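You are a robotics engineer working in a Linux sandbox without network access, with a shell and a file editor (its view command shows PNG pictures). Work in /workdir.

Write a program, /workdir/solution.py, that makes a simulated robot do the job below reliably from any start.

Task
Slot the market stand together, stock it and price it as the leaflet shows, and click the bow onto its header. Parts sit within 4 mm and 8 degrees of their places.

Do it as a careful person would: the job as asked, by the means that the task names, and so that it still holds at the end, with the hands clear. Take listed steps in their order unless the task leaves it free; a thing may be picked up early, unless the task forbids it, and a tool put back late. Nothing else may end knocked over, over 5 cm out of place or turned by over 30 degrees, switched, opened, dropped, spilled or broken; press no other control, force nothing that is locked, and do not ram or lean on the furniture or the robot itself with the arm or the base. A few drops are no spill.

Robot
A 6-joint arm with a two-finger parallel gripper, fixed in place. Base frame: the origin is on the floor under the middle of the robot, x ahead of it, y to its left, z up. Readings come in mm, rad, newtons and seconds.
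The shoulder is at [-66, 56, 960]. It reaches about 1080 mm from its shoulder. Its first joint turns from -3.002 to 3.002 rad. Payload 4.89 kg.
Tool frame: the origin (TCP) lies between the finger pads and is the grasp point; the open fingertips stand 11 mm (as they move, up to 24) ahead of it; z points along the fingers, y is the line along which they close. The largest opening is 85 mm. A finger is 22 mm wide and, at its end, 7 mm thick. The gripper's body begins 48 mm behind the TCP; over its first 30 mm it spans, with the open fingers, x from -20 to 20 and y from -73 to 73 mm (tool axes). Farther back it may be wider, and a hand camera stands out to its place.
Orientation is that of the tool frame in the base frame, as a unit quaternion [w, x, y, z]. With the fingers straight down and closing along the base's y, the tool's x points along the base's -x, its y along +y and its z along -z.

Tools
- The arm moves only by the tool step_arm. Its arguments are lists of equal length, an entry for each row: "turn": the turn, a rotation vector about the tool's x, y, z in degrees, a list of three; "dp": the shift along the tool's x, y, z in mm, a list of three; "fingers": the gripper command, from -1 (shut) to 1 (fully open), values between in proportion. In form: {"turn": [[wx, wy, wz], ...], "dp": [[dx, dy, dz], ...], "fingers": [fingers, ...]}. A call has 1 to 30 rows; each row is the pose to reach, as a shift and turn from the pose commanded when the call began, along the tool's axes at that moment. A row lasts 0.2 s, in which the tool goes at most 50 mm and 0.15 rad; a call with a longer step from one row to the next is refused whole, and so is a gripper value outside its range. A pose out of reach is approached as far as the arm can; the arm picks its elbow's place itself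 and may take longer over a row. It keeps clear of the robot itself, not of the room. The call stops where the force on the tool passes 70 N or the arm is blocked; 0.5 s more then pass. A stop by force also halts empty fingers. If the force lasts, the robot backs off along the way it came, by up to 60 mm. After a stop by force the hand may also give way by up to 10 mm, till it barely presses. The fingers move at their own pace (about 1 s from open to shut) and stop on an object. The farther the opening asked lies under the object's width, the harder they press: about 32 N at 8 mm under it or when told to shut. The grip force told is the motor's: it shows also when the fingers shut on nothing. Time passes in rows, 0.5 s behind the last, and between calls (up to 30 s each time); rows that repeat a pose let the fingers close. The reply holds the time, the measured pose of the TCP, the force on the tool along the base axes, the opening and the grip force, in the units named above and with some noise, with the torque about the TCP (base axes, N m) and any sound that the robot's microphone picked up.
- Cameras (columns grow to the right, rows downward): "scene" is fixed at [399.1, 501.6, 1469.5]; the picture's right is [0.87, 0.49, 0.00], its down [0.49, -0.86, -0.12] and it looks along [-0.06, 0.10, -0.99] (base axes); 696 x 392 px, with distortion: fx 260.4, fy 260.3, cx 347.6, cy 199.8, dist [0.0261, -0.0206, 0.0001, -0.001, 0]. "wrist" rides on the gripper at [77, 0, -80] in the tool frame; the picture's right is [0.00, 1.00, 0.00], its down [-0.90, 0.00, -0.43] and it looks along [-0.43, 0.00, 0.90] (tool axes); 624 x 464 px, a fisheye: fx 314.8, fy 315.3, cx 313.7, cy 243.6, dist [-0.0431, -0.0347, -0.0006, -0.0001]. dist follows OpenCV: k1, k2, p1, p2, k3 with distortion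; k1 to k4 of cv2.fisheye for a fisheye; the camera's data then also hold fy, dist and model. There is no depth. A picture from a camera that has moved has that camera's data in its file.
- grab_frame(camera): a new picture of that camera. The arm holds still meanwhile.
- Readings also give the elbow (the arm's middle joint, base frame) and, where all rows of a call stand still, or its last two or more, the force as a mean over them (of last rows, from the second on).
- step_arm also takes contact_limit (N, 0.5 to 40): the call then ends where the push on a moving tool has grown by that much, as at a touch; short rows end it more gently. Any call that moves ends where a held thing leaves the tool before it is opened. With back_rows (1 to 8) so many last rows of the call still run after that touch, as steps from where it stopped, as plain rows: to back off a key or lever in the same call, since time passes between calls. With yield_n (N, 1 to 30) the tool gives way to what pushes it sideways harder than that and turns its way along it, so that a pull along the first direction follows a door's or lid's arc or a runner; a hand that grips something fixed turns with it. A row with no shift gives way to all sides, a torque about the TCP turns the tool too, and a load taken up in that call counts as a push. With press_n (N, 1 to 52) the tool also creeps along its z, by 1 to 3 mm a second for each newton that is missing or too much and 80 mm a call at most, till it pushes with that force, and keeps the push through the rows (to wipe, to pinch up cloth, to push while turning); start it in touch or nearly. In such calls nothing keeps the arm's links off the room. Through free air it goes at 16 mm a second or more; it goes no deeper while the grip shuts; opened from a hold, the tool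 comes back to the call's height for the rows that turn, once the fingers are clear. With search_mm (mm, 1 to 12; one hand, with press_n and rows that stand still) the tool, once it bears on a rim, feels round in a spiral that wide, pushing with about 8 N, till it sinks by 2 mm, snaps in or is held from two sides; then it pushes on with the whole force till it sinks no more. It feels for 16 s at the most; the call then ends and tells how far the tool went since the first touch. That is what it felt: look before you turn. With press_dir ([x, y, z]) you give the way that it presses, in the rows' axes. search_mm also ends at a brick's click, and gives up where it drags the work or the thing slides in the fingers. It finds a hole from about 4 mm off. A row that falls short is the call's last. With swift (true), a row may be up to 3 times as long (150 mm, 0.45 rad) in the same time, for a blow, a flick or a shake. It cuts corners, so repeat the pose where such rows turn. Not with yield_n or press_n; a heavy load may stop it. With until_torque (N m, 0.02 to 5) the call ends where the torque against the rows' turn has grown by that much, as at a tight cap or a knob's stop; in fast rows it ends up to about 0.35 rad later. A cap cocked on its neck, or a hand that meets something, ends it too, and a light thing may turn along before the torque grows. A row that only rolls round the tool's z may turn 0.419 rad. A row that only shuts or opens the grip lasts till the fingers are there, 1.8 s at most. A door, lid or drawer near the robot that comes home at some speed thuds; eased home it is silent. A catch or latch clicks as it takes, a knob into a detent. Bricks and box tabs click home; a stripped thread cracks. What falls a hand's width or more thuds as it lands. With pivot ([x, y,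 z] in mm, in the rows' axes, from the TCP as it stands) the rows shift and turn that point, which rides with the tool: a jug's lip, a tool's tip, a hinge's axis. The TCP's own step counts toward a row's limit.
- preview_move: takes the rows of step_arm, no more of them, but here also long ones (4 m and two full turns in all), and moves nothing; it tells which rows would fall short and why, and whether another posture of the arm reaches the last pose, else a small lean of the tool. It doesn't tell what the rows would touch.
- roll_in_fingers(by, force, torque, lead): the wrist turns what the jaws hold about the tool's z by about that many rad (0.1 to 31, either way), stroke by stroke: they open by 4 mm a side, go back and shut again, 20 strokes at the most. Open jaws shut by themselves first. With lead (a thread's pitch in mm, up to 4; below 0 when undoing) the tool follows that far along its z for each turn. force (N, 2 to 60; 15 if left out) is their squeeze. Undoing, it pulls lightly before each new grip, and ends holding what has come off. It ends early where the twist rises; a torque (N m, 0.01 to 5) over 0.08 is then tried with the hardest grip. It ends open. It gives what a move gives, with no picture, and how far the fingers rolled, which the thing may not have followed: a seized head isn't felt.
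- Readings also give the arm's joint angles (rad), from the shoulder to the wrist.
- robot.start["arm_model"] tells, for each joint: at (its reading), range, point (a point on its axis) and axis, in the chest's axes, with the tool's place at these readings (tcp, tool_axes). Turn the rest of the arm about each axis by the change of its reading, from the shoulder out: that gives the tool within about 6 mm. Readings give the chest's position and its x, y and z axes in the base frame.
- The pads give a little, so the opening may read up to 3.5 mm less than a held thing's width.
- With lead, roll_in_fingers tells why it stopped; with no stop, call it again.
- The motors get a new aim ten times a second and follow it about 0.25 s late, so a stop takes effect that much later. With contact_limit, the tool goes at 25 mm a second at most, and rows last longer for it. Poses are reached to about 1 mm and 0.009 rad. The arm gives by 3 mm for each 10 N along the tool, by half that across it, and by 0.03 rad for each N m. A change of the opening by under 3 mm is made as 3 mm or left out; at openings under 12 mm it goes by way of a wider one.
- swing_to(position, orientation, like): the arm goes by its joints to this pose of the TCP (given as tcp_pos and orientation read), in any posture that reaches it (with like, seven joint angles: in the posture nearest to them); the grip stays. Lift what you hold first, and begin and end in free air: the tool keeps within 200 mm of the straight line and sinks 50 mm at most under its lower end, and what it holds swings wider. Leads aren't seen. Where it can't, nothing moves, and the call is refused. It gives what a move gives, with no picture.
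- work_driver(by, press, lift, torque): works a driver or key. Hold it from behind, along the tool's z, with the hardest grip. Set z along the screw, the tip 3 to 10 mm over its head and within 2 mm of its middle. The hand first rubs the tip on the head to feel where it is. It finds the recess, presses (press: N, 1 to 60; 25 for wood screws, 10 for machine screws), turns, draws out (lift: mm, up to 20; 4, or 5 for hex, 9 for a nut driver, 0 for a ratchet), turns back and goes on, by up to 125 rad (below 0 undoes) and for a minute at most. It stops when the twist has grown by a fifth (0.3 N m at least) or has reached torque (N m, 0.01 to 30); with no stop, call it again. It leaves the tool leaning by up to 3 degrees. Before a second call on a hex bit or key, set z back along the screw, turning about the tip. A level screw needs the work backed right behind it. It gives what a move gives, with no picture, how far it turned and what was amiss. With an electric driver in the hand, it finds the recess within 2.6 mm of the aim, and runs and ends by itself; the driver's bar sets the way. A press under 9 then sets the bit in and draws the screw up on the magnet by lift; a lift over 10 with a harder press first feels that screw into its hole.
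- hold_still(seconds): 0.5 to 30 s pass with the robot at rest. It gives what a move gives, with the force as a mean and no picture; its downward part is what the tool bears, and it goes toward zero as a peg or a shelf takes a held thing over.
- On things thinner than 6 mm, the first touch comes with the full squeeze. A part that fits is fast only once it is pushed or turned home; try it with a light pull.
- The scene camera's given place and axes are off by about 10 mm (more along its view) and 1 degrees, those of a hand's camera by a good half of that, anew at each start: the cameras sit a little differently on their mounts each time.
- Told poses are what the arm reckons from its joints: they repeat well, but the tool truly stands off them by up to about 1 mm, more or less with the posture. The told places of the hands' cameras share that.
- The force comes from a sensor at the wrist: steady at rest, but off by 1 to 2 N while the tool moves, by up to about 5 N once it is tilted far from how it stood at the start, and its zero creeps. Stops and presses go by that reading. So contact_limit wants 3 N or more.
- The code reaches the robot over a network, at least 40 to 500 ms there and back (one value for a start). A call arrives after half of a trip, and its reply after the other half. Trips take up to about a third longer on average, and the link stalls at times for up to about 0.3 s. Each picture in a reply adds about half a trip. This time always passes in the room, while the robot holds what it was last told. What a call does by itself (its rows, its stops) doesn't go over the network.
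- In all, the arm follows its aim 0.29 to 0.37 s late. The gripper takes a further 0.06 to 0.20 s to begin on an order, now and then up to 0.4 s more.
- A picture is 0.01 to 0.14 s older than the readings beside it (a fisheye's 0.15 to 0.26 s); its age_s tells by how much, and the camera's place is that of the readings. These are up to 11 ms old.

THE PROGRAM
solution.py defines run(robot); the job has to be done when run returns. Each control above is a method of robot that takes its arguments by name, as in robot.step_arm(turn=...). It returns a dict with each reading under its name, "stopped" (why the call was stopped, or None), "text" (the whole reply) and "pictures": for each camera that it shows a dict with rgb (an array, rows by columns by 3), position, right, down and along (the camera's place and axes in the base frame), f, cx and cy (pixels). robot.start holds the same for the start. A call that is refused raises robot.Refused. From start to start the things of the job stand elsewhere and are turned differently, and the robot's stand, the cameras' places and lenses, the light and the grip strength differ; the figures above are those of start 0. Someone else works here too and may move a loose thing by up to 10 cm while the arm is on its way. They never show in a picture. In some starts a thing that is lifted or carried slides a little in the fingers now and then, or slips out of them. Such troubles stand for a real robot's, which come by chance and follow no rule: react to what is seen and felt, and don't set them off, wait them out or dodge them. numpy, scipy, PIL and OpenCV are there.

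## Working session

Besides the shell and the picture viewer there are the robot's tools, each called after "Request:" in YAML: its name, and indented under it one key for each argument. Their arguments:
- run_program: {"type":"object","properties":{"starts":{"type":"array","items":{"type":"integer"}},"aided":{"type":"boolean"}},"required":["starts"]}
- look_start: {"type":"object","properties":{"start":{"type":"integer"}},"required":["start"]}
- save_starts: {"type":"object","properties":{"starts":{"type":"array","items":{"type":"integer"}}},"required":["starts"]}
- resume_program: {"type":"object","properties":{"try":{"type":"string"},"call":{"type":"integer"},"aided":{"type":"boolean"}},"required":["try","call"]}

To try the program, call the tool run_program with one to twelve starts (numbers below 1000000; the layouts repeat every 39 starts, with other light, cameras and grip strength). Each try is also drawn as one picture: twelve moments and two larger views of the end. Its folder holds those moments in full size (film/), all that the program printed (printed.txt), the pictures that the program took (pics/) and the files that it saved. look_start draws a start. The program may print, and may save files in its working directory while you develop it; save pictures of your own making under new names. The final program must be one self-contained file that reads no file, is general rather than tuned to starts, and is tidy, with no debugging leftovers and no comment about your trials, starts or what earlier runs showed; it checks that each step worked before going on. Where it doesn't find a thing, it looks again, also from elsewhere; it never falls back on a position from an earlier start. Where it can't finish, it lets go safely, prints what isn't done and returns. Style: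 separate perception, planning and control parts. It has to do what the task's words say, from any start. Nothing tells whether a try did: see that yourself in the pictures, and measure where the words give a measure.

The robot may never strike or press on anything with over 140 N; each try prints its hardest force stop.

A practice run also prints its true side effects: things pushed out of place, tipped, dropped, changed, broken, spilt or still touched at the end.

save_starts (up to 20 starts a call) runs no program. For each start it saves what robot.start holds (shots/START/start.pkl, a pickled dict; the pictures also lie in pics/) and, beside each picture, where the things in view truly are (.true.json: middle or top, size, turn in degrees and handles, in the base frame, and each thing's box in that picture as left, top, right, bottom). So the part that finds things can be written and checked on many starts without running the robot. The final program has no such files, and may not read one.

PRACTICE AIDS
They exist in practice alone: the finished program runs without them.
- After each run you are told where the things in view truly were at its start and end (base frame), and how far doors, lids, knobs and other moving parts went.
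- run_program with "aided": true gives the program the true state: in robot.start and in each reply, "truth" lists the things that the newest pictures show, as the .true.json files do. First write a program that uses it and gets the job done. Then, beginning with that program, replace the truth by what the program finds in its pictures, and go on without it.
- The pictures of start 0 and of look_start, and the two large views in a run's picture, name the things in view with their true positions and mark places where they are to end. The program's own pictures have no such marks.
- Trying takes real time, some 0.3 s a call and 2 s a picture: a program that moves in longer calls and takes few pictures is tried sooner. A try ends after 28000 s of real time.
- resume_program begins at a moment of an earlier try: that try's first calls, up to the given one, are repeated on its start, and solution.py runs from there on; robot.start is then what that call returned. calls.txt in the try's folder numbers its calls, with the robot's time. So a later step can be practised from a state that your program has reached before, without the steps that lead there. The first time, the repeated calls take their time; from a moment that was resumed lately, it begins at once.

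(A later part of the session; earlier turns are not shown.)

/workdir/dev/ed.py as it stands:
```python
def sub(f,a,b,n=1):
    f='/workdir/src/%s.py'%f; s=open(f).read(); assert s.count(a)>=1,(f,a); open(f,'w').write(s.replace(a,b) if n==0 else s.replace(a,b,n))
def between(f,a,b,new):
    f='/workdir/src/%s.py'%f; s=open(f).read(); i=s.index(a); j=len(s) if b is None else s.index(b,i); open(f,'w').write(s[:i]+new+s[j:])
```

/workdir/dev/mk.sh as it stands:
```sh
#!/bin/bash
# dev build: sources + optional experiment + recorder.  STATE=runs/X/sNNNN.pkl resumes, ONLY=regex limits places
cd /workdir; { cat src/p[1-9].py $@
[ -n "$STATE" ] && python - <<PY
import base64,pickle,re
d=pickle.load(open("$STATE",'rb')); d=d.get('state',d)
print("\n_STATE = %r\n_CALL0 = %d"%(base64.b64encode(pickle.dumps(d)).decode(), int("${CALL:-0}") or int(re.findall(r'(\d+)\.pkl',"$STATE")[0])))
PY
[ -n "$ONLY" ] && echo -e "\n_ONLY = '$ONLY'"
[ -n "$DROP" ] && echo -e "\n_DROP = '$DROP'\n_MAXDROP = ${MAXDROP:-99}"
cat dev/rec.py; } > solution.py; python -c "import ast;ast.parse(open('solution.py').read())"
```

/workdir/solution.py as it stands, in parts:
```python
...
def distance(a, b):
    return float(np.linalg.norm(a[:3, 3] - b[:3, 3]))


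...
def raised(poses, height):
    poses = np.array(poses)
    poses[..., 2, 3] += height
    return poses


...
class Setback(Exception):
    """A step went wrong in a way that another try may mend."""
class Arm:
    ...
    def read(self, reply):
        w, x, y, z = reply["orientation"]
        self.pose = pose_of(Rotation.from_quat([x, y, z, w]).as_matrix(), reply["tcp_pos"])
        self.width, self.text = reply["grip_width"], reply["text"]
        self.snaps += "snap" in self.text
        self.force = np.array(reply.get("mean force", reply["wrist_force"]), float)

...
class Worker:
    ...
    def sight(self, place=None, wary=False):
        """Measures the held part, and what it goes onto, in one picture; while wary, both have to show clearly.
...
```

```bash
cd /workdir; cat src/p4.py src/p5.py
```

```text
# ======================================================================================
# Planning
# ======================================================================================

SHOULDER = np.array([60.0, 0.0, 960.0])     # where the arm's first two axes meet
UPPER_ARM, FOREARM, WRIST_OFFSET, WRIST_LINK, HAND, LINK_RADIUS = 425.0, 392.0, 134.0, 100.0, 242.1, 52
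CAMERA_IN_TOOL = pose_of(np.column_stack([Y, unit([-0.903, 0, -0.43]), unit([-0.43, 0, 0.903])]), (77, 0, -80))
HAND_BODY = np.array([box(-20, 20, -38, 38, -80, -48), drum(38, -160, -78), box(-57, 0, -20, 20, -120, -80),
                      box(0, 100, -22, 22, -112, -76)])
FINGERS_DOWN = pose_of(np.column_stack([-Y, -X, -Z]), 0)


def dot(a, b):
    return (a * b).sum(-1, keepdims=True)


def posture(poses):
    """For tool poses: the reach to spare (below zero if there is none), and points along the arm's links."""
    along, wrist = poses[..., :3, 2], poses[..., :3, 3] - HAND * poses[..., :3, 2] - SHOULDER
    bearing = np.arctan2(wrist[..., 1:2], wrist[..., :1]) - np.arcsin(
        np.minimum(WRIST_OFFSET / np.linalg.norm(wrist[..., :2], axis=-1, keepdims=True), 1))
    out = np.cos(bearing) * X + np.sin(bearing) * Y
    left = np.cross(Z, out)
    link = unit(np.cross(along, left))
    knuckle = wrist - WRIST_LINK * link
    end = knuckle - WRIST_OFFSET * left
    span = np.linalg.norm(end, axis=-1, keepdims=True)
    rise = np.arccos(np.clip((UPPER_ARM ** 2 + span ** 2 - FOREARM ** 2) / (2 * UPPER_ARM * span), -1, 1))
    elbow = UPPER_ARM * (unit(end) * np.cos(rise) + np.cross(unit(end), left) * np.sin(rise))
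    roll = np.arctan2(dot(np.cross(-link, poses[..., :3, 0]), along), dot(-link, poses[..., :3, 0]))
    spare = np.minimum(UPPER_ARM + FOREARM - span, 2 * (165 - np.degrees(np.abs(roll))))
    spare = np.min([spare, span - 300, dot(elbow, out) + 130, 400 * (0.9 - np.abs(dot(along, left)))], 0)
    joints = [wrist + 80 * along, wrist - 20 * along, wrist, knuckle - 30 * link, end - 20 * left, elbow]
    points = [a + share * (b - a) for a, b in zip(joints, joints[1:]) for share in (0, 0.17, 0.33, 0.5, 0.67, 0.83)]
    return spare[..., 0], np.stack(points, -2) + SHOULDER


@functools.lru_cache(None)
def hand_points(opening, width, spacing=14):
    """Points on the hand at this opening, with the fingertips as far out as they come on this width."""
    fingers = finger_boxes(opening)
    fingers[:2, 5] = tip_depth(width)
    return np.vstack([surface_points(solid, 6) for solid in fingers[:4]] + [surface_points(solid, spacing) for solid in fingers[4:]]
                     + [surface_points(solid, 14) for solid in HAND_BODY])


class Terrain:
    """How high things stand over the table, on a grid of millimetres round the stand's base.

    Nothing is known of the table beyond the kit, so the ground is taken to rise there.
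    """

    def __init__(self, base, tray, things):
        self.into = shift(900, 500, 0) @ inv(at_height(base.pose, 0))
        heights = np.full((1100, 1800), TABLE, np.float32)
        _, self.front, _ = apply(self.into @ base.pose, base.shape.low)
        right, back, _ = apply(self.into @ tray.pose, tray.shape.skin).max(0).astype(int)
        heights[:, right + 105:] = heights[back + 60:] = TABLE + 140
        heights[:, right + 175:] = heights[back + 160:] = TABLE + 330
        hulls = [apply(self.into @ t.pose, hull) for t in things if t.pose is not None for hull in t.shape.hulls]
        kit = np.full_like(heights, TABLE)
        for hull in sorted(hulls, key=lambda points: points[:, 2].max()):
            cv2.fillConvexPoly(kit, cv2.convexHull((16 * hull[:, :2]).astype(np.int32)), hull[:, 2].max(), shift=4)
        self.grown = {0: np.maximum(heights, kit)}

    def height(self, points, margin=0):
        if margin not in self.grown:
            self.grown[margin] = cv2.dilate(self.grown[0], np.ones((2 * margin + 1,) * 2))
        cells = (points @ self.into[:2, :3].T + self.into[:2, 3] + 0.5).astype(int)
        return self.grown[margin][cells[..., 1].clip(0, 1099), cells[..., 0].clip(0, 1799)]

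    def ground(self, centre, reach):
        """Points round a centre on which things may rest."""
        points = plane_grid(shift(centre), int(reach / 2), 4.0).reshape(-1, 3)
        points[:, 2] = self.height(points)
        return points[(points[:, 2] < TABLE + 135) & (self.inward(points) > -70)]

    def inward(self, points):
        """How far points are behind the front of the base, which is near the table's edge."""
        return points @ self.into[1, :3] + self.into[1, 3] - self.front

    def lift(self, poses, points, margin):
        """How far each pose must rise for its points to pass over everything, margin mm to all sides."""
        points = apply_all(poses, points)
        return (self.height(points, margin) + margin - points[..., 2]).max(-1)

    def arm_lift(self, poses):
        links = posture(poses)[1]
        return (self.height(links, LINK_RADIUS) + LINK_RADIUS - links[..., 2]).max(-1)

    def fall(self, points):
        """How far a thing would fall from these points; near the table's front edge it may reach the floor."""
        return points[..., 2] - self.height(points) + 300 * np.clip((40 - self.inward(points)) / 80, 0, 1)


def raised(poses, height):
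    poses = np.array(poses)
    poses[..., 2, 3] += height
    return poses


def facing(spot):
    """An upright frame at this spot whose y points away from the robot."""
    return shift(spot) @ turn(Z, math.degrees(math.atan2(spot[1], spot[0])) - 90)


def viewpoint(terrain, spot, span, heading, slant, swing=0):
    """A free tool pose from which the wrist camera sees the spot, clear of the fingers, or None.

    The camera keeps as near as it can to this distance and this slant from the robot's side.
    It is swung out to the right, and rolled by heading.
    """
    changes = sorted(itertools.product(range(-30, 50, 5), (1, 0.85, 1.2, 0.7, 1.5), (1, 0.6)),
                     key=lambda change: abs(change[0]) + 60 * abs(change[1] - 1) + 50 * (1 - change[2]))
    for more, scale, share in changes:
        pose = (facing(spot) @ turn(X, slant + more) @ turn(Y, share * swing) @ turn(Z, heading + 180)
                @ shift(0, 0, scale * span) @ turn(X, 170) @ inv(CAMERA_IN_TOOL))
        if posture(pose)[0] > 15 and (terrain is None or (
                terrain.arm_lift(pose) < -10 and terrain.lift(pose, hand_points(85, 0), 15) < 0)):
            return pose
    return None


def attitude(pose):
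    """The tool's swing from pointing down, and its roll from having the camera towards the robot."""
    local = inv(facing(pose[:3, 3])) @ pose
    swing = unit(np.cross(-Z, local[:3, 2])) * (180 - lean_of(local))
    return np.r_[swing[:2], yaw_of(inv(turn(swing, 1) @ FINGERS_DOWN) @ local)]


def attitude_poses(spots, attitudes):
    bearings = np.degrees(np.arctan2(spots[:, 1], spots[:, 0])) - 90
    none = np.zeros((len(spots), 3))
    return (twist(np.c_[spots, np.outer(bearings, Z)]) @ twist(np.c_[none, attitudes * (1, 1, 0)])
            @ FINGERS_DOWN @ twist(np.c_[none, attitudes * Z]))


def route(start, goal, terrain, opening, load=None, sag=0):
    """Tool poses from start to goal, or None.

    A load (points in the tool frame) is kept low over the table, but so high that it may sag by so much.
    """
    points = np.vstack([hand_points(int(opening), int(opening)), np.linspace(-Y, Y, 7) * opening / 2 + tip_depth(opening) * Z])
    margin, step = (12, 26) if load is None else (5, 12)
    ends, turns = np.array([start[:3, 3], goal[:3, 3]]), np.array([attitude(start), attitude(goal)])
    outward, floor = unit(ends.mean(0) * (1, 1, 0)), ends[:, 2].min()
    timings = [(0, 1), (0, 0), (1, 1)] if np.abs(turns[1] - turns[0]).max() > 25 else []
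    best, least = None, math.inf
    for share, out in itertools.product((0.5, 0, 1), (0, -50, 50, -110, -220)):
        for before, after in [(share, share)] + timings:
            via = ends[0] + share * (ends[1] - ends[0]) + out * outward
            marks = np.c_[[ends[0], via, via, ends[1]], turns[0] + np.outer((0, before, after, 1), turns[1] - turns[0])]
            steps = [np.linspace(a, b, 2 + int(np.linalg.norm((b - a) * (1, 1, 0, 3.3, 3.3, 3.3)) / step))[1:]
                     for a, b in zip(marks, marks[1:]) if np.abs(a - b).max() > 1e-6]
            path = np.vstack([marks[:1]] + steps + [marks[-1:]])
            if step * len(path) > least:
                continue
            poses = raised(attitude_poses(path[:, :3], path[:, 3:]), floor - path[:, 2])
            lift = np.maximum(terrain.lift(poses, points, margin) + 3, 0)
            if load is not None:
                lift = np.maximum(lift, terrain.lift(poses, load, margin) + 3 + sag)
            lift += np.maximum(1.3 * terrain.arm_lift(raised(poses, lift)), 0)
            lift[[0, -1]] = np.maximum(lift[[0, -1]], ends[:, 2] - floor)
            apart = np.abs(np.subtract.outer(*[np.arange(len(lift))] * 2))
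            lift = (lift - (apart - 1).clip(0) * 18).max(1)
            lift = np.minimum(np.maximum.accumulate(lift), np.maximum.accumulate(lift[::-1])[::-1])
            poses = np.concatenate([[start], raised(poses, lift), [goal]])
            cost = step + np.abs(np.diff(poses[:, 2, 3]))
            if load is not None:
                middles = apply_all(poses[1:], load.mean(0, keepdims=True))[:, 0]
                cost *= 1 + terrain.fall(middles).clip(0) / 70
            if cost.sum() < least and posture(poses[1:-1])[0].min() > min(3, posture(poses[[0, -1]])[0].min() - 2):
                best, least = poses[1:], cost.sum()
    return best


Pinch = collections.namedtuple("Pinch", "axis width bites")     # bites: pad spots on the part, each with a cost
Handling = collections.namedtuple("Handling", "pinches leans entry home push give", defaults=[0])
Plan = collections.namedtuple("Plan", "cost grip lean opening width goal")


def round_pinches(heights):
    return [Pinch(apply(turn(Z, yaw), X), 40, [((0, 0, z), cost) for z, cost in heights]) for yaw in range(0, 180, 10)]


def plate_pinch(width, heights, places):
    return [Pinch(Y, width, [((x, 0, z), cost + off) for z, cost in heights for x, off in places])]


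# For each shape: how the fingers can take it; how far it can lean to suit the hand (degrees);
# how deep it goes into its place; below which height it is past all ledges; how hard it is pushed home (N);
# and how far the fingers may squeeze it, if it is soft.
HANDLING = {
    SIDE: Handling([Pinch(X, 6, [((0, -2.7, 73), 0), ((0, -2.7, 79), 1), ((0, -12, 68), 0.5)])],
                   0, 11, 4, 18),
    STRIP: Handling(plate_pinch(6, [(23, 0), (25, 0.5), (27, 1.5), (28, 2.5)], [(x, (x / 25) ** 2) for x in range(-27, 28, 9)]),
                    6, 19, 3.5, 15),
    HEADER: Handling(plate_pinch(6, [(45, 0), (52, 1)], [(x, (x / 45) ** 2) for x in range(-60, 61, 20)]),
                     6, 37, 7, 15),
    SHELF: Handling(plate_pinch(56, [(10, 0), (13, 1.5), (16, 4)], [(x, (x / 35) ** 2) for x in range(-60, 61, 20)]),
                    9, 12, 5, 15),
    CARD: Handling(plate_pinch(2, [(42, 0)], [(0, 0), (-8, 0.5), (8, 0.5)]), 0, 10, 4.5, 6),
    FIZZER: Handling(round_pinches([(22, 0), (26, 1)]), 0, 10, 5, 6),
    CANDLE: Handling(round_pinches([(33, 0), (25, 0.5), (39, 0.7)]), 0, 10, 5, 6),
    LOTION: Handling(round_pinches([(36, 0), (28, 0.5), (41, 0.7)]), 0, 10, 5, 6),
    TRAY: Handling([Pinch(Y, 12, [((HOLDER_X[1], HOLDER_Y, 20), 0)])], 0, 0, 0, 0),
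    BOW: Handling([Pinch(X, 78, [((0, 0, 38), 0), ((0, 0, 29), 2), ((0, 0, 45), 2)])], 0, 12, 6, 20, give=14)}


@functools.lru_cache(None)
def grips(shape):
    """All tool poses in a shape's frame that pinch it with the hand's body clear of it; their widths and costs."""
    found, depths = [], [(9, 0)] + [(4, 3)] * bool(shape.walls or shape is BOW)
    for axis, width, bites in HANDLING[shape].pinches:
        width -= HANDLING[shape].give
        down = -Z if abs(axis[2]) < 0.5 else Y
        for (bite, cost), sign, (depth, shallow) in itertools.product(bites, (1, -1), depths):
            for tilt in range(-180, 180, 15 if shape.walls else 5):
                grip = (shift(bite) @ turn(axis, tilt) @ shift(down * (depth - tip_depth(width)))
                        @ pose_of(np.column_stack([np.cross(sign * axis, down), sign * axis, down]), 0))
                if not inside(apply(inv(grip), shape.skin[::3]), HAND_BODY, 5).any():
                    found.append((grip, width, cost + shallow))
    return [np.array(column) for column in zip(*found)]


def crowding(terrain, poses, opening, width):
    """A cost for how close the hand comes to other things."""
    points = hand_points(int(round(opening)), width, 5)
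    touch = max(terrain.lift(poses, points, 0), terrain.lift(poses, points[points[:, 2] > -10], 1))
    return ((touch > 0) * (12 + touch) + 1.5 * (terrain.lift(poses, points[points[:, 2] < 5], 3) > 0)
            + 0.7 * (terrain.lift(poses, points[points[:, 2] < 5], 6) > 0))


def leaning(lean):
    """How a board stands once the fingers have leant it over in its rack."""
    return shift(0, 0, 12) @ turn(X, lean) @ shift(0, 0, -12)


def way_out(tool):
    """The direction, as steep as can be, in which open fingers leave a part without brushing it."""
    closing, slope = tool[:3, 1], tool[2, 1]
    return unit(Z - slope * closing - slope ** 4 * tool[:3, 2])


def release_opening(width):
    return min(max(width + 7, 14), 85)


def plan_move(part, pose, goals, terrain, tried=(), along=(0, 0, 0)):
    """The best way to take a part from a pose and put it at one of the goals (pose, cost), or None.

    Tool poses like those that have been tried in vain are avoided, and so are those whose y is against along.
    """
    handling, (poses, widths, costs) = HANDLING[part.shape], grips(part.shape)
    leans = np.arange(-handling.leans, handling.leans + 1, 3) if lean_of(pose) < 20 else np.zeros(1)
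    picks = np.array([pose @ leaning(lean) for lean in leans])[:, None] @ poses
    puts = np.array([goal for goal, _ in goals])[:, None] @ poses

    def awkward(tools):
        tilt = np.degrees(np.arccos(np.clip(-tools[..., 2, 2], -1, 1)))
        away = dot(tools[..., :3, 0], unit(tools[..., :3, 3] * (1, 1, 0)))[..., 0]
        return ((tilt / 45) ** 2 + ((tilt - 62).clip(0) / 8) ** 2 + 1000 * (tilt > 100)
                + 6 * tools[..., 2, 1] ** 2 + 0.3 * (1 + away) ** 2)

    again = sum(3 * (np.abs((picks - tool)[..., :3, :] * (50, 50, 50, 1)).max((-1, -2)) < 7) for tool in tried)
    again = again + 1000 * (picks[..., :3, 1] @ along < 0)
    guess = ((awkward(picks) + costs + again + np.abs(leans)[:, None] / 4)[:, None]
             + awkward(puts) + np.array([cost for _, cost in goals])[:, None])
    best, order = None, np.argsort(guess, axis=None)[:6000]
    for some in np.array_split(order, 1 + len(order) // 150):
        lean, goal, grip = np.unravel_index(some, guess.shape)
        pick, put, cost = picks[lean, grip], puts[goal, grip], guess[lean, goal, grip]
        if cost[0] > (best.cost if best else 60):
            break
        spare = np.min([posture(tools)[0] for tools in (pick, raised(pick, 45), put, raised(put, handling.entry + 10))], 0)
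        cost = cost + np.clip((20 - spare) / 8, 0, None)
        for k in np.flatnonzero((spare > 4) & (terrain.arm_lift(pick) < 0) & (terrain.arm_lift(put) < 0)):
            width = widths[grip[k]]
            if cost[k] > (best.cost if best else 60):
                continue
            cost[k] += crowding(terrain, put[k], release_opening(width + handling.give), width)
            sway = abs(math.sin(math.radians(leans[lean[k]]))) * max(part.shape.high[2] - 12, 10)
            for slack, tight in ((7, 0), (4.5, 0.5), (3, 1.2), (1.5, 3)):
                opening = min(max(width + handling.give + 2 * (slack + sway), 12), 85)
                total = cost[k] + tight + crowding(terrain, pick[k], opening, width)
                if total < (best.cost if best else 60):
                    best = Plan(total, poses[grip[k]], leans[lean[k]], opening, width, goals[goal[k]][0])
    return best


def plan_pulls(board, place, terrain, stand_pulls):
    """How far to pull the stand and the tray towards the table's front, so that the arm can set a board."""
    trials = []
    for stand, tray in sorted(itertools.product(stand_pulls, (0, 25, 50, 80)), key=lambda pair: pair[0] + 2 * pair[1]):
        trouble = (stand + 2 * tray) / 10
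        if not trials or trouble < min(trials)[0]:
            plan = plan_move(board, board.pose @ shift(0, -tray, 0), [(place.pose @ shift(0, -stand, 0), 0)], terrain)
            trials.append((trouble + (plan.cost if plan else 100), stand, tray))
    note('pulls', board.name, [(round(float(c), 1), s, t) for c, s, t in trials])  #DEV
    return min(trials)[1:]


def plan_regrip(part, goals, scene, terrain, tried):
    """A move to a free spot on or beside the tray, from where a part gets to its goals, if it has any; or None."""
    spots = apply(scene.tray.pose, [(x, y, 8 * (x < 150)) for x in (*range(-60, 121, 10), 195) for y in range(-100, 91, 10)])
    room = sum(terrain.height(spots, margin) < spots[:, 2] + 2 for margin in (25, 32, 40, 50, 60))
    stops = []
    for spot in scattered(spots[room == room.max()], 3) if room.max() else ():
        for rest in rests(part.shape, 45):
            pose = shift(spot) @ turn(Z, yaw_of(scene.tray.pose)) @ rest
            onward = plan_move(part, pose, goals or [(pose, 0)], terrain)
            spins = range(0, 360, 30) if part.shape.walls else (0,)
            stops += [(pose @ turn(Z, spin), onward.cost + 3) for spin in spins if onward]
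    return plan_move(part, part.pose, stops, terrain, tried) if stops else None


def fingertips(frame, opening):
    """The tool pose that has the fingertips at a frame's origin, pointing down its z and closing along its y."""
    return frame @ turn(Y, 180) @ shift(0, 0, -tip_depth(opening))


def brink(tray, along):
    """A frame on the table under the tray's right edge, whose y points in over the tray."""
    return tray.pose @ shift(TRAY.high[0], along, 0) @ turn(Z, 90)


def astride(edge, out, height, opening, tilt=12):
    """A tool pose with one fingertip so far outside an edge, and the other raised over the tray by the tilt."""
    return fingertips(edge @ shift(0, -out, height) @ turn(X, tilt) @ shift(0, opening / 2, 0), opening)


def lying_frame(card):
    """A level frame at the middle of a lying card, whose y points to the card's top."""
    return shift(card.middle) @ turn(Z, math.degrees(math.atan2(-card.pose[0, 2], card.pose[1, 2])))


def plan_brink(tray, terrain):
    """How far along the tray's right edge the hand has room to tip a card up, or None."""
    for along in (10, -15, 35, -40, 60):
        pose = astride(brink(tray, along), 1, 16, 48)
        if posture(pose)[0] > 10 and terrain.arm_lift(pose) < 0 and terrain.lift(pose, hand_points(48, 48), 5) < 0:
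            return along
    return None


def plan_drag(start, goal, terrain):
    """The tool poses in which the fingertips press on a lying card and take it from one lying frame to another.

    A card only turns with the fingers while it slides, so it is turned on a detour; and it lags a little.
    """
    frames = [start, goal]
    if distance(start, goal) > 25 or angle(start, goal) > 2.5:
        far = apply(goal, (0, 40 + angle(start, goal) / 3, 0))
        frames[1:1] = pose_of(blend(start, goal, 0.6)[:3, :3], far), goal @ shift(0, 15, 0)
    frames[-1] = shift(1.2 * unit((goal - frames[-2])[:3, 3])) @ goal
    ways = [fingertips(np.array(frames) @ shift(0, 2, 1) @ turn(Z, spin), 22) for spin in range(0, 360, 90)]
    return min(ways, key=lambda way: max(abs(attitude(pose)[2]) for pose in way)
               + 40 * max(terrain.lift(way[0], hand_points(22, 22), 0), 0))


def goals_in(place):
    """The ways in which a part may sit in its place, each with a cost; labels should face the front."""
    yaws = range(0, 360, 30) if place.shape.walls else (0, 180) if place.shape is BOW else (0,)
    return [(place.pose @ turn(Z, yaw), 4 * (yaw > 0 and place.shape in (CANDLE, LOTION))) for yaw in yaws]


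# ======================================================================================
# Control
# ======================================================================================


class Setback(Exception):
    """A step went wrong in a way that another try may mend."""


class Arm:
    """Moves the tool through poses and keeps the latest readings."""

    def __init__(self, robot):
        self.robot, self.snaps, self.leaning = robot, 0, False
        self.read(robot.start)
        self.aim, self.arrivals, self.opening = self.pose, 1, self.width

    def read(self, reply):
        w, x, y, z = reply["orientation"]
        self.pose = pose_of(Rotation.from_quat([x, y, z, w]).as_matrix(), reply["tcp_pos"])
        self.width, self.text = reply["grip_width"], reply["text"]
        self.snaps += "snap" in self.text
        self.force = np.array(reply.get("mean force", reply["wrist_force"]), float)

    def rows(self, poses, **options):
        """One call of step_arm; returns why it was stopped, if it was."""
        try:
            reply = self.robot.step_arm(turn=[rotation_between(self.aim, pose).tolist() for pose in poses],
                                        dp=[(inv(self.aim) @ pose)[:3, 3].tolist() for pose in poses],
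                                        fingers=[float(np.clip(self.opening / 42.5 - 1, -1, 1))] * len(poses), **options)
        except self.robot.Refused as refusal:
            raise Setback(f"a move was refused ({refusal})")
        self.read(reply)
        if reply["stopped"] or "press_n" in options or distance(self.pose, poses[-1]) > 12:
            self.aim, self.arrivals = self.pose, 0
        else:
            self.aim = poses[-1]
        leant, self.leaning = self.leaning, "leant on" in self.text
        return "the arm touched something" if self.leaning and not leant else reply["stopped"]

    def follow(self, poses, stride=45, **options):
        """Goes through the poses in straight lines; returns why it was stopped, if it was."""
        rows, last = [], self.aim
        for pose in poses:
            count = max(1, math.ceil(distance(last, pose) / stride), math.ceil(angle(last, pose) / 8))
            rows += [blend(last, pose, (k + 1) / count) for k in range(count)]
            last = pose
        for start in range(0, len(rows), 30):
            stopped = self.rows(rows[start:start + 30], **options)
            if stopped:
                return stopped
            if "out of reach" in self.text:
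                return "out of reach"
        return None

    def settle(self):
        """Comes to rest in free air, where the readings tell which pose is really commanded."""
        self.rows([self.aim])
        self.arrivals += 1
        self.aim = blend(self.aim, self.pose, max(1 / self.arrivals, 0.15))

    def set_fingers(self, opening):
        self.opening = opening
        self.rows([self.aim])
```

```bash
cd /workdir; sed -n 1,330p src/p6.py
```

```text
class Worker:
    """Looks, takes, carries and seats, keeping the scene up to date."""

    def __init__(self, robot):
        self.robot, self.arm, self.scene = robot, Arm(robot), Scene()
        self.held = self.grip = self.gripped = self.origin = self.tray_home = None
        self.tried, self.upset = [], False

    def terrain(self, *without):
        scene = self.scene
        return Terrain(scene.base, scene.tray, [t for t in scene.things if t is not self.held and t not in without])

    # ---- moving and looking ----

    def check_grip(self, stopped=None):
        """Keeps the held part's pose up to date; the fingertips draw it along as their opening changes."""
        part, width = self.held, self.arm.width
        if part is None:
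            return
        if "left the tool" in (stopped or "") or width < self.gripped - 5 - HANDLING[part.shape].give:
            part.pose, self.held = self.arm.pose @ inv(self.grip), None
            note('DROP', part.name, show(part.pose, self.scene.base.pose))  #DEV
            self.scene.lose(part)
            self.upset = True
            raise Setback("it slipped out of the fingers")
        self.grip, self.gripped = self.grip @ shift(0, 0, tip_depth(self.gripped) - tip_depth(width)), width
        part.pose = self.arm.pose @ inv(self.grip)

    def go(self, poses, stride=30, **options):
        stopped = self.arm.follow(poses, stride, **options)
        self.check_grip(stopped)
        if stopped and "as much as was asked" not in stopped:
            raise Setback(stopped)
        return bool(stopped)

    def travel(self, goal, opening=85):
        """Goes over everything to a pose, with the fingers at the narrower of their two openings.

        A held part comes down at the end as gently as if it might touch.
        """
        arm, terrain = self.arm, self.terrain()
        load = apply(inv(self.grip), self.held.shape.skin) if self.held else None
        for sag in (14, 7, 0) if self.held else (0,):
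            path = route(arm.aim, goal, terrain, min(arm.width, opening), load, sag)
            if path is not None:
                break
        else:
            raise Setback("there is no free way")
        if self.held:
            self.go(path[:1], 14)
            self.go(path[1:-1], 24)
            if self.go(path[-1:], 6, contact_limit=8):
                raise Setback("it met something on the way")
        else:
            change = 1 if opening < arm.width else -1
            self.go(path[:change], 45)
            if abs(opening - arm.opening) > 1:
                arm.set_fingers(opening)
            self.go(path[change:], 45)

    def look(self):
        self.arm.settle()
        self.check_grip()
        data = self.robot.grab_frame(camera="wrist")["pictures"]["wrist"]
        return Picture(data, self.scene.camera, self.arm.pose, self.arm.width)

    def look_at(self, views):
        """Pictures from those of the views (as viewpoint takes them) that the arm can take."""
        pictures = []
        for view in views:
            pose = viewpoint(self.terrain(), *view)
            if pose is not None:
                with contextlib.suppress(Setback):
                    self.travel(pose)
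                pictures.append(self.look())
        if not pictures:
            raise Setback("there is no place to look from")
        return pictures

    def overview(self, bearing):
        """Pictures from high above the table, on both sides of a bearing; and a frame on the table there."""
        spots = [apply(turn(Z, bearing + side), (750, 0, TABLE)) for side in (18, 0, -18)]
        pictures = []
        for spot in spots:
            pose = viewpoint(None, spot, 540, 0, 15)
            ends = np.linspace(*[np.r_[inv(facing(p[:3, 3]))[1, 3], yaw_of(facing(p[:3, 3])), p[2, 3], attitude(p)]
                                 for p in (self.arm.aim, pose)], 9)[1:]
            arc = np.array([apply(turn(Z, yaw), (0, -out, z)) for out, yaw, z in ends[:, :3]])
            self.go(attitude_poses(arc, ends[:, 3:]), 45)
            pictures.append(self.look())
        return pictures, facing(spots[1])

    def survey(self, aside):
        """Finds the kit, calibrates the camera on it, and finds its parts; the first views are turned so far aside."""
        scene, watch = self.scene, self.robot.start["pictures"]["scene"]
        self.arm.opening = 85
        self.go([at_height(self.arm.aim, max(self.arm.aim[2, 3], 1150))])
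        aimed = watch["position"] + watch["along"] * (TABLE - watch["position"][2]) / watch["along"][2]
        for further in (0, 35, -35, 70, -70):
            bearing = float(np.clip(yaw_of(facing(aimed)) + 90 + further, -120, 120))
            pictures, frame = self.overview(bearing + aside)
            if scene.find_base_and_tray(pictures, frame):
                break
        else:
            raise Setback("the base and the tray were not found")
        if abs(yaw_of(facing(scene.base.middle)) + 90 - bearing) > 12:
            pictures, frame = self.overview(yaw_of(facing(scene.base.middle)) + 90 + aside)
            scene.find_base_and_tray(pictures, frame)
        base, tray = scene.base.pose, scene.tray.pose
        on_tray = self.look_at([(apply(tray, (30, -10, 20)), 400, 0, 15), (apply(tray, (30, -30, 20)), 400, -60, 10),
                                (apply(tray, (30, -60, 20)), 330, 0, 30)])
        on_base = self.look_at([(apply(base, (0, 0, 18)), 380, -80, 5), (apply(base, (-40, -20, 18)), 290, 0, 15),
                                (apply(base, (-40, -20, 18)), 340, 70, 5), (apply(base, (-150, 160, 50)), 380, 0, 50)])
        pictures += on_tray + on_base
        support = calibrate(scene.camera, pictures, [scene.base, scene.tray], scene.things)
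        note('calibrate', support, show(scene.camera.mount))  #DEV
        scene.find_shelves(pictures)
        shelves = [part for part in scene.loose(SHELF) if part.pose is not None]
        if not shelves:
            raise Setback("the shelves were not found")
        among = np.mean([shelf.middle for shelf in shelves], 0)
        on_shelves = self.look_at([(among, 330, 0, 15), (among, 330, 70, 10)])
        scene.find_shelves(on_base + on_shelves)
        shelves = [part for part in scene.loose(SHELF) if part.pose is not None]
        support = calibrate(scene.camera, on_tray + on_base + on_shelves, [scene.base] + shelves, scene.things)
        note('calibrate', support, show(scene.camera.mount), len(shelves))  #DEV
        if support < 0.55:
            raise Setback("the camera could not be calibrated")
        balance_white(scene.camera, on_base + on_shelves, shelves, scene.things)
        scene.find_leaflet(pictures + on_shelves)
        if not scene.follow(scene.tray_load, on_tray, 90):
            raise Setback("the tray was not found")
        fit([scene.tray], on_tray, scene.things, (4, 4, 0, 0, 0, 2))
        terrain = self.terrain(*scene.parts)
        for part in scene.loose(SIDE, HEADER, STRIP, CARD, BOW, CANDLE, FIZZER, LOTION):
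            scene.search(part, on_tray + on_base * (part.shape is SIDE), terrain, scene.tray.middle, 260)
        for part in scene.parts:
            part.astray = part.pose is None
        self.tray_home = scene.tray.pose

    def find(self, part):
        """Looks for a part that isn't where it was expected: near there first, then all over the table."""
        scene, last = self.scene, part.pose
        near = scene.tray.middle if last is None else part.middle
        near[2] = self.terrain(part).height(near).clip(TABLE, TABLE + 120)
        across = [apply(scene.base.pose, (x, -30, 20)) for x in (-300, 0, 300)]
        for views, centre, reach in (([(near, 330, 0, 15), (near, 330, -50, 5), (near, 300, 50, 35)], near, 200),
                                     ([(spot, 420, 0, 25) for spot in across], across[1], 650),
                                     ([(spot, 380, 70, 0) for spot in across[::-1]], across[1], 650)):
            pictures = self.look_at(views)
            part.pose, part.astray = None, False
            tray = scene.tray.pose
            scene.follow(scene.tray_load, pictures, 30)
            self.upset |= distance(tray, scene.tray.pose) > 4
            scene.audit(pictures)
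            terrain = self.terrain(*(other for other in scene.loose(*PLAY) if other.shape.small))
            if scene.search(part, pictures, terrain, centre, reach, last):
                spot, span, found = part.middle, 220 if part.shape.small else 300, part.pose
                pictures = self.look_at([(spot, span, 0, 5), (spot, span, 0, 10, -35), (spot, span, 0, 45),
                                         (spot, span, 0, 10, 35)])
                if scene.search(part, pictures, terrain, spot, 60, found):
                    return

    def round_up(self, wanted=()):
        """Finds the parts that are astray, and those of the wanted ones that are missing or lie at a slant."""
        for part in [*wanted, *(part for part in self.scene.parts if part not in wanted)]:
            if part.astray or part in wanted and (part.pose is None or lean_of(part.pose) > 15):
                self.find(part)

    # ---- taking and putting ----

    def take(self, part, plan):
        """Brings the fingers round a part and shuts them on it."""
        arm, scene = self.arm, self.scene
        note('MOVE', part.name, 'cost %.1f' % plan.cost, apply(plan.grip, [0, 0, tip_depth(plan.width)]).round(), plan.lean, plan.opening, attitude(plan.goal @ plan.grip).round())  #DEV

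        def grasp():
            return part.pose @ leaning(plan.lean) @ plan.grip

        def over(height):
            return shift(height * way_out(part.pose @ plan.grip)) @ grasp()

        planned = grasp()
        self.tried.append(planned)
        rise = self.terrain().lift(planned, hand_points(int(plan.opening), plan.width), 8)
        rise = float(np.clip(rise + 25 * abs(planned[2, 1]), 20, 45))
        self.travel(over(rise), plan.opening)
        above = self.look()
        if not scene.confirm(part, [above]):
            scene.lose(part)
            raise Setback("it is not where it was seen")
        if distance(grasp(), planned) > 8 or scene.audit([above], part):
            raise Setback("things have been moved")
        self.go([over(rise - 3)])
        self.go([grasp()], 6, contact_limit=5)
        if distance(arm.pose, grasp()) > 4:
            self.back_out(part, rise, "the fingers met something")
        close, planned = self.look(), grasp()
        if not scene.confirm(part, [close], 0.6) or distance(grasp(), planned) > 4:
            self.back_out(part, rise, "it has been moved")
        scene.confirm(part, [above, close], 0.4)
        self.close_on(part, plan, rise)

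    def close_on(self, part, plan, rise):
        arm, give, grasp = self.arm, HANDLING[part.shape].give, part.pose @ leaning(plan.lean) @ plan.grip
        arm.opening = plan.width if give else 0
        arm.rows([grasp])
        arm.settle()
        note('  gripped', part.name, arm.width, show(arm.pose, grasp))  #DEV
        if not max(plan.width - 5, 0.8) < arm.width < plan.width + 3 + give:
            arm.set_fingers(plan.opening)
            self.back_out(part, rise, "the fingers did not get it")
        off = inv(grasp) @ arm.pose
        self.grip = plan.grip @ twist(np.r_[off[:3, 3], rotation_between(np.eye(4), off)] * (1, 0, 1, 0, 1, 0))
        self.held, self.gripped, self.origin = part, arm.width, part.pose

    def drag_to_brink(self, card):
        """Drags a lying card under the fingertips till its foot overhangs the tray's edge; returns the frame there."""
        arm, scene, terrain = self.arm, self.scene, self.terrain(card)
        along = plan_brink(scene.tray, terrain)
        if along is None:
            raise Setback("it lies flat, and there is no way to take it")
        lying = turn(X, -90) @ turn(Z, 180 * (card.pose[2, 1] > 0)) @ shift(-CARD.middle)
        for attempt in range(7):
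            edge = brink(scene.tray, along)
            start, goal = lying_frame(card), edge @ shift(0, CARD.middle[2] - 6, TRAY.solids[0, 5] + 1)
            aside, short, _ = (inv(goal) @ start)[:3, 3]
            note('  brink', show(start, goal))  #DEV
            if attempt and abs(short) < 1 and abs(aside) < 8 and angle(start, goal) < 2.5:
                return edge @ shift(aside, 0, 0)
            way = plan_drag(start, goal, terrain)
            self.travel(raised(way[0], 14), 22)
            arm.settle()
            self.lower(raised(way[0], -3), 3)
            self.go([arm.aim] * 3 + [at_height(pose, arm.aim[2, 3]) for pose in way[1:]], 5, press_n=4)
            self.go([raised(arm.aim, 14)])
            self.travel(astride(edge, 1, 50, 48), 48)
            pictures, card.astray = [self.look()], True
            scene.confirm(scene.tray, pictures, 0.7)
            if not scene.search(card, pictures, terrain, goal[:3, 3], 60, goal @ lying):
                break
            card.pose = at_height(lying_frame(card), goal[2, 3]) @ lying
            if fit([card], pictures, scene.things, (2, 2, 0, 0, 0, 2)) < 0.55:
                break
        raise Setback("it does not follow the fingers")

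    def tip_up(self, card, place):
        """Takes a card that lies on the tray by its faces; returns the plan to go on with.

        One fingertip presses its overhanging foot down beside the tray, which stands it up between the fingers.
        """
        arm, edge = self.arm, self.drag_to_brink(card)
        standing = edge @ shift(0, -1.5, 0) @ turn(Z, 180 * (card.pose[2, 1] > 0))
        plan = plan_move(card, standing, goals_in(place), self.terrain(card), along=edge[:3, 1])
        if plan is None:
            raise Setback("it lies flat, and there is no way to take it")
        for out in (0.7, -0.5, 2):
            self.go([astride(edge, out, 15, 48)])
            arm.settle()
            self.go([astride(edge, out, 3, 48)], 1.5, contact_limit=5)
            note('  tip', out, show(arm.pose, astride(edge, out, 3, 48)), arm.force)  #DEV
            if arm.pose[2, 3] < astride(edge, out, 4, 48)[2, 3]:
                break
            self.go([astride(edge, out, 15, 48)], 1.5)
            self.scene.confirm(card, [self.look()])
        else:
            self.back_out(card, 20, "it does not tip up")
        for opening in range(44, 27, -4):
            arm.rows([astride(edge, out, 3, opening)] * 2)
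            arm.set_fingers(opening)
        self.go([astride(edge, out + 2, 3, 28), astride(edge, 12, 11, 28, 0)], 2)
        arm.set_fingers(14)
        card.pose, card.astray = standing, False
        self.go([standing @ plan.grip], 4)
        self.close_on(card, plan, 30)
        self.origin = self.scene.racks(CARD)[0]
        return plan

    def back_out(self, part, rise, reason):
        self.scene.lose(part)
        self.go([shift(rise * way_out(self.arm.pose)) @ self.arm.pose])
        raise Setback(reason)

    def let_go(self, part):
        self.held = None
        self.arm.set_fingers(release_opening(self.arm.width + HANDLING[part.shape].give))

    def lower(self, goal, force):
        """Goes straight down till the push has grown by so much; returns the height left above the goal."""
        self.go([at_height(self.arm.aim, goal[2, 3] - 3 - 0.3 * force)], 4, contact_limit=force)
        return self.arm.pose[2, 3] - goal[2, 3]

    def put_back(self):
        """Returns the held part to where it was taken from; failing that, sets it down where it is."""
        part, goal = self.held, self.origin @ self.grip
        try:
            self.travel(raised(goal, HANDLING[part.shape].entry + 8))
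            if self.lower(goal, 4) > 3:
                self.wiggle(goal, 3 * goal[:3, 1], 4)
        except Setback:
            if self.held:
                self.arm.follow([at_height(self.arm.aim, TABLE)], 4, contact_limit=4)
        self.let_go(part)
        self.scene.lose(part)

    def wiggle(self, goal, way, force):
        """Presses down lightly while rocking to and fro; returns the height left above the goal."""
        centre = at_height(goal, self.arm.aim[2, 3])
        poses = [shift(share * way) @ centre for share in (0, 0.5, 1, 0.5, 0, -0.5, -1, -0.5, 0)]
        self.check_grip(self.arm.rows(poses, press_n=force, press_dir=(-self.arm.aim[2, :3]).tolist()))
        return self.arm.pose[2, 3] - goal[2, 3]

    def sight(self, place=None, wary=False):
        """Measures the held part, and what it goes onto, in one picture; while wary, both have to show clearly.

        A card shows only its edge, which tells nothing.
        """
        picture, scene, part = self.look(), self.scene, self.held
        least = wary * (0.4 if part.shape is BOW else 0.3 if part.shape.walls else 0)
        if part.shape is not CARD and scene.fit_in_hand(part, picture, self.arm.width) < least:
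            raise Setback("it has shifted in the fingers")
        self.grip = inv(part.pose) @ self.arm.pose
        if place:
            before = place.pose
            if scene.track_stand([picture], 0.5) < 0.28 * wary:
                raise Setback("the stand is not where it was seen")
            for support in place.supports:
                scene.confirm(support.part, [picture], 0.25)
            note('  place moved', show(place.pose, before))  #DEV
```

```bash
cd /workdir; sed -n 331,610p src/p6.py
```

```text
    def hover(self, goal, height):
        """Comes to rest over a goal, feeling its way there, and ends with a small step down."""
        if self.go([raised(goal, height + 1)], 6, contact_limit=6):
            self.go([raised(self.arm.aim, 6)], 6)
        self.arm.settle()
        self.go([raised(self.arm.aim, -1)])

    def seat(self, place, variant):
        """Feels the held part into its place and pushes it home."""
        handling = HANDLING[place.shape]
        across = [(0, 1.5), (0, -1.5)] + ([(3, 0), (-3, 0), (6, 0), (-6, 0)] if place.shape is CARD else
                                          [(1.5, 0), (-1.5, 0), (0, 3), (0, -3)])
        for attempt, (x, y) in enumerate([(0, 0), (0, 0), *across]):
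            if attempt % 3 == 1:
                self.sight(place)
            goal = place.pose @ shift(x, y, 0) @ variant @ self.grip
            self.hover(goal, handling.entry + 4)
            left = self.lower(goal, 4)
            note('  seat', attempt, 'left %.1f' % left, self.arm.force)  #DEV
            if left < -3.5:
                raise Setback("there is nothing under it")
            for way in (place.pose[:3, 1], place.pose[:3, 0]):
                if left > handling.home:
                    left = self.wiggle(goal, 2.5 * way, 4)
                    note('    wiggle %.1f' % left, self.arm.force)  #DEV
            if left < handling.home + 4.5:
                left = self.lower(goal, handling.push - 4)
                note('    firm %.1f' % left, self.arm.force)  #DEV
            if left < handling.home + 0.4 * attempt:
                return
            self.go([raised(self.arm.aim, max(handling.entry - left, 0) + 6)], 10)
        raise Setback("it does not go into its place")

    def click(self, place, variant):
        """Probes for the header's edge with the bow's clip, and pushes till the clip snaps.

        A picture tells least along its line of sight, so a clip that touches early is taken to be farther along that.
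        """
        arm, handling, snaps = self.arm, HANDLING[BOW], self.arm.snaps
        for attempt, y in enumerate((0, 0, 0, 1.3, -1.3, 2.6, -2.6, 3.9, -3.9, 5.2, -5.2)):
            if attempt % 3 == 2:
                self.sight(place, True)
            goal = place.pose @ shift(0, y, 0) @ variant @ self.grip
            self.hover(goal, handling.entry + 4)
            left = self.lower(goal, 3)
            note('  seat', attempt, 'left %.1f' % left, self.arm.force)  #DEV
            sight = unit((self.held.pose - arm.pose @ CAMERA_IN_TOOL)[:3, 3])
            if left > handling.entry + 1.5 and sight[2] < -0.4:
                self.grip = inv(shift(sight * (handling.entry - left) / sight[2]) @ self.held.pose) @ arm.pose
            elif handling.home < left < handling.entry - 1:
                left = self.wiggle(goal, 2 * place.pose[:3, 1], 4)
                note('    wiggle %.1f' % left, self.arm.force)  #DEV
            x = tip = 0
            for change in (0, 0, 1, -1, 2, -2) if left < handling.entry - 2 else ():
                if arm.snaps == snaps:
                    x, tip = (x, 10 * change) if left > 4.5 else (1.5 * change, tip)
                    spot = place.pose @ shift(x, y, 3) @ turn(X, tip) @ shift(0, 0, -3) @ variant @ self.grip
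                    self.go([raised(arm.aim, 2), raised(spot, left + 2)], 4)
                    left = max(self.lower(spot, handling.push), 1)
                    note('    firm %.1f' % (self.arm.pose[2, 3] - spot[2, 3]), self.arm.force, 'click', x, tip)  #DEV
            if arm.snaps > snaps:
                return
            self.go([raised(arm.aim, max(handling.entry - left, 0) + 6)], 10)
        raise Setback("it does not click on")

    def slide(self, handle, group, way):
        """Slides a group of things over the table by one of them."""
        plan = plan_move(handle, handle.pose, [(handle.pose, 0)], self.terrain(handle), self.tried)
        if plan is None:
            raise Setback("there is no way to take it")
        note('PULL', handle.name, way, 'cost %.1f' % plan.cost)  #DEV
        self.take(handle, plan)
        start, poses, self.held = self.arm.pose, [thing.pose for thing in group], None
        self.arm.follow([shift(way) @ start], 4, contact_limit=25)
        for thing, pose in zip(group, poses):
            thing.pose = shift((self.arm.pose - start)[:3, 3] * (1, 1, 0)) @ pose
        self.let_go(handle)
        spot, before = group[0].middle, group[0].pose
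        pictures = self.look_at([(spot, 330, 0, 15), (spot, 330, -60, 10)])
        for scale in (4, 1):
            support = fit(group, pictures, self.scene.things, scale * np.array((1.5, 1.5, 0, 0, 0, 0.5)))
        note('  pulled', support, show(group[0].pose, poses[0]), show(group[0].pose, before))  #DEV

    def set_aside(self, part):
        """Takes a part that lies in the way to a free spot."""
        self.round_up([part])
        plan = part.pose is not None and plan_regrip(part, None, self.scene, self.terrain(part), self.tried)
        if not plan:
            raise Setback(f"the {part.name} is in the way")
        self.take(part, plan)
        self.deliver(part, plan, None, True)

    def bring_within_reach(self, place):
        """Before a place is filled, pulls the stand by a shelf or the tray by a card holder, if a board needs that."""
        scene, by_stand = self.scene, place.shape is SHELF
        wanted = next(other for other in scene.places if other.shape is (HEADER if by_stand else place.shape))
        boards, shelves = scene.loose(wanted.shape), [part for part in scene.stand if part.shape is SHELF]
        self.round_up(boards)
        if not boards or boards[0].pose is None or lean_of(boards[0].pose) > 15:
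            return
        terrain = Terrain(scene.base, scene.tray, [scene.leaflet])
        stand, tray = plan_pulls(boards[0], wanted, terrain, (0, 20, 40) if by_stand and shelves else (0,))
        if stand:
            self.slide(shelves[0], scene.stand, -stand * scene.base.pose[:3, 1])
        elif not by_stand and tray:
            for part in scene.before_tray(tray):
                self.persist(part.name, lambda _: self.set_aside(part), 2)
            self.slide(scene.tray, scene.tray_load, -tray * scene.tray.pose[:3, 1])

    def return_tray(self):
        way = (self.tray_home - self.scene.tray.pose)[:3, 3]
        if np.linalg.norm(way) > 30:
            self.round_up()
            self.slide(self.scene.tray, self.scene.tray_load, way)

    def deliver(self, part, plan, place, wary):
        """Puts the part just taken at the plan's goal, which is in a place or (with None) on a free spot."""
        entry, variant = HANDLING[part.shape].entry, place and inv(place.pose) @ plan.goal
        closing = self.arm.aim[:3, 1]
        self.go([shift(16 * unit(1.1 * Z - closing[2] * closing)) @ self.arm.aim], 6)
        self.sight()
        over = raised(plan.goal @ self.grip, entry + 18)
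        self.travel(over if posture(over)[0] > 4 else raised(over, -10))
        self.sight(place, wary)
        if place is None:
            self.lower(plan.goal @ self.grip, 4)
        elif part.shape is BOW:
            self.click(place, variant)
        else:
            self.seat(place, variant)
        self.let_go(part)
        part.pose = place.pose @ variant if place else plan.goal

    def inspect(self, part, place):
        """Whether a part sits in its place, as seen from the front or, if that leaves a doubt, from more sides."""
        span = 200 if part.shape.small else 300
        scene, expected, pictures = self.scene, part.pose, []
        for views in ([(0, 40)], [(-60, 15), (50, 30)]):
            part.pose = expected
            pictures += self.look_at([(part.middle, span, *view) for view in views])
            scene.track_stand(pictures)
            misfit = scene.misfit(part, place, pictures)
            if misfit is not None and (misfit < 1 or part.shape is BOW):
                part.pose = expected
                scene.confirm(part, pictures, 0.4)
                scene.audit(pictures, part)
                return True
        if misfit is None:
            scene.lose(part)
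        return False

    def straighten(self, card, place):
        """Stands a card that leans in its slot upright, by pinching it there."""
        plan = plan_move(card, place.pose, [(place.pose, 0)], self.terrain(card))
        if plan is None or plan.cost > 12:
            raise Setback("it leans, and there is no way to take it")
        pinch, card.pose = place.pose @ plan.grip, place.pose
        note('STRAIGHTEN', card.name, 'cost %.1f' % plan.cost, attitude(pinch).round())  #DEV
        self.travel(raised(pinch, 25), 24)
        if not self.go([pinch], 6, contact_limit=5):
            self.arm.settle()
            self.arm.set_fingers(0)
            self.let_go(card)

    def choose(self, place, parts):
        """The part to move next, its plan, and the place that this fills, unless it is only set down for a new grip."""
        goals = goals_in(place)
        moves = [(plan_move(part, part.pose, goals, self.terrain(part), self.tried), part, place) for part in parts]
        for part in parts:
            if (part.shape is BOW or part.shape not in RACKS) and all(plan is None or plan.cost > 9 for plan, *_ in moves):
                moves.append((plan_regrip(part, goals, self.scene, self.terrain(part), self.tried), part, None))
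        moves = [move for move in moves if move[0]]
        if not moves:
            raise Setback("there is no way to take it")
        return min(moves, key=lambda move: move[0].cost)

    def try_to_fill(self, place, wary):
        scene = self.scene
        parts = [part for part in scene.loose(place.shape) if part.colour == place.colour]
        self.round_up(parts)
        if self.upset:
            self.review()
        parts = [part for part in parts if part.pose is not None]
        if not parts:
            raise Setback("it was not found")
        for part in parts:
            if part.shape is not BOW and distance(part.pose, place.pose) < 3:
                if part.shape is CARD:
                    self.straighten(part, place)
                if self.inspect(part, place):
                    place.part = part
                    return
        part, target = parts[0], place
        if part.shape is CARD and lean_of(part.pose) > 60 and part in scene.tray_load:
            note('MOVE', part.name, 'TIP')  #DEV
            plan = self.tip_up(part, place)
        else:
            plan, part, target = self.choose(place, parts)
            self.take(part, plan)
        self.deliver(part, plan, target, wary)
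        if target and self.inspect(part, place):
            place.part = part

    def persist(self, name, step, tries, done=lambda: True):
        """Repeats a step, given the number of the try, till it is done; returns why it isn't, else None."""
        reasons = []
        for attempt in range(tries):
            try:
                step(attempt)
                if done():
                    return None
                reasons.append("it does not sit right")
            except Setback as setback:
                reasons.append(str(setback))
                if self.held:
                    self.upset = True
                    self.put_back()
            note('SET', name, reasons[-1])  #DEV
            if sum(reason.endswith(("not found", "no way to take it")) for reason in reasons) > 1:
                break
        return reasons[-1]

    def fill(self, place):
        """Gets a fitting part into a place; returns why that failed, else None."""
        self.tried = []
        if place.shape in (STRIP, HEADER) or place.name == "middle shelf":
            self.persist("reach", lambda _: self.bring_within_reach(place), 2)
        return self.persist(place.name, lambda attempt: self.try_to_fill(place, attempt < 2), 8, lambda: place.part)

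    def review(self):
        """Looks the stand over from three sides, and inspects the parts on top that seem to have been upset."""
        scene, spot = self.scene, apply(self.scene.base.pose, (0, 0, 110))
        pictures = self.look_at([(spot, 300, -50, 20), (spot, 300, 40, 30), (spot, 300, 0, 50)])
        self.upset = not scene.follow(scene.stand, pictures, 120)
        if self.upset:
            raise Setback("the stand was not found")
        scene.track_stand(pictures, 2)
        bearing = [support for place in scene.places if place.part for support in place.supports]
        for place in scene.places:
            if place.part and place not in bearing:
                part, expected = place.part, place.part.pose
                misfit, part.pose = scene.misfit(part, place, pictures), expected
                if (misfit is None or misfit > 1.2) and not self.inspect(part, place):
                    scene.lose(part)
        self.round_up()

    def build(self):
        """Fills the places in the leaflet's order, unless too many fail; returns what is left undone, with the reasons."""
        places, undone = self.scene.places, {}
        for _ in range(3):
            for _ in range(2 * len(places)):
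                place = next((p for p in places if p.part is None and p.name not in undone), None)
                if place is None or len(undone) > 2:
                    break
                reason = self.fill(place) if all(s.part for s in place.supports) else "what it rests on is missing"
                if reason:
                    undone[place.name] = reason
            self.persist("review", lambda _: self.review(), 2)
            if undone or all(place.part for place in places):
                break
        self.persist("tray", lambda _: self.return_tray(), 3)
        return {place.name: undone.get(place.name, "the work was broken off") for place in places if place.part is None}


def run(robot):
    worker = Worker(robot)
    reason = worker.persist("survey", lambda attempt: worker.survey(-10 * attempt), 3)
    undone = {"the whole stand": reason} if reason else worker.build()
    for name, reason in undone.items():
        print(f"Not done: {name}, as {reason}.")
        note('SET not done', name, reason)  #DEV
```

```bash
cd /workdir; cp -r src src_bak_053; python - <<'E'
exec(open('/workdir/dev/ed.py').read())
sub('p6','''        self.sight()
        over = raised(plan.goal''','''        self.sight()
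        if part.shape.walls and distance(self.grip, plan.grip) > 11:
            raise Setback("it has slid in the fingers")
        over = raised(plan.goal''')
E
dev/mk.sh; tail -3 solution.py; grep -c _STATE solution.py; python -c "
print([ (s, s%39) for s in (6032,6072,6112,6152,6192,6235,6278,6279,6319,6359,6399,6439)])"; cat dev/sum.py
```

```text
if '_ONLY' in globals():
    _build = Worker.build
    Worker.build = lambda w: {k: v for k, v in _build(w).items() if _re.search(_ONLY, k)}
1
[(6032, 26), (6072, 27), (6112, 28), (6152, 29), (6192, 30), (6235, 34), (6278, 38), (6279, 0), (6319, 1), (6359, 2), (6399, 3), (6439, 4)]
import sys,re,os
# one line per move that was not plain; ALL=1 prints all
for run in sys.argv[1:]:
    print('==',run); o=''; L=[]; rev=False
    for l in open('/workdir/runs/%s/log.txt'%run):
        l=l.rstrip(); s=l.strip(); s2=re.sub(r'\s+',' ',s).replace('[ ','[')
        if s.startswith('MOVE'): rev=False; L.append(o); o=re.sub(r'(\.\d)\d+',r'\1',s2[5:]).replace('cost ','c').replace('.]',']').replace('. ',' ')
        elif s.startswith('gripped'): o+=' g'+s2.split(' [')[0].split()[-1]
        elif s.startswith('in hand'):
            v=[float(x) for x in re.findall(r'-?\d+\.\d*',s2)]
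            if max(abs(v[1]),abs(v[3]))>3 or abs(v[5])>5 or v[0]<.3 or 'bow' in o[:4]: o+=' H%.2f(%.0f,%.0f,%.0f)'%(v[0],v[1],v[3],v[5])
        elif s.startswith('seat'): o+=' |'+s.split()[3]
        elif s.startswith('wiggle'): o+=' w'+s.split()[1]
        elif s.startswith('firm'): o+=' f'+s.split()[1]
        elif s.startswith('final'): rev=True
        elif s.startswith('FILL'): rev=False
        elif s.startswith('misfit'):
            m=re.sub(r'^misfit \D+','',s2).replace('None ',''); v=[float(x) for x in re.findall(r'-?\d+\.\d*',m)]
            bad=v[0]<.3 or sum(x*x for x in v[-6:-3])**.5>2.5 or max(map(abs,v[-3:-1]))>4
            if bad: o+=(' R:'+s2.split()[1]+s2.split()[2] if rev else '')+' M'+m
        elif re.search('hardest|stops so',s): pass
        elif 'leant' in s: o+=' LEANT'*('LEANT' not in o)
        elif s.startswith('!!') and 'snap' in s: o+=' snap'
        elif s.startswith('!!'): L.append(o); o='   '+s2[3:100]
        elif re.match(r'DROP|PULL|Traceback|SET|File|\w*Error',s): L.append(o); o='   '+s2[:130]
    L.append(o)
    n=0
    for o in L:
        if o and (os.environ.get('ALL') or not re.match(r'^[a-z ]+ c\d\.\d \[[^]]*\] -?[\d.]+ [\d.]+ \[[^]]*\] g[\d.]+ \|[-\d.]+( w[-\d.]+)* f[-\d.]+$',o)):
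            n+=1
            if n<int(os.environ.get('MAX',16)): print(o[:int(os.environ.get("W",260))])
```

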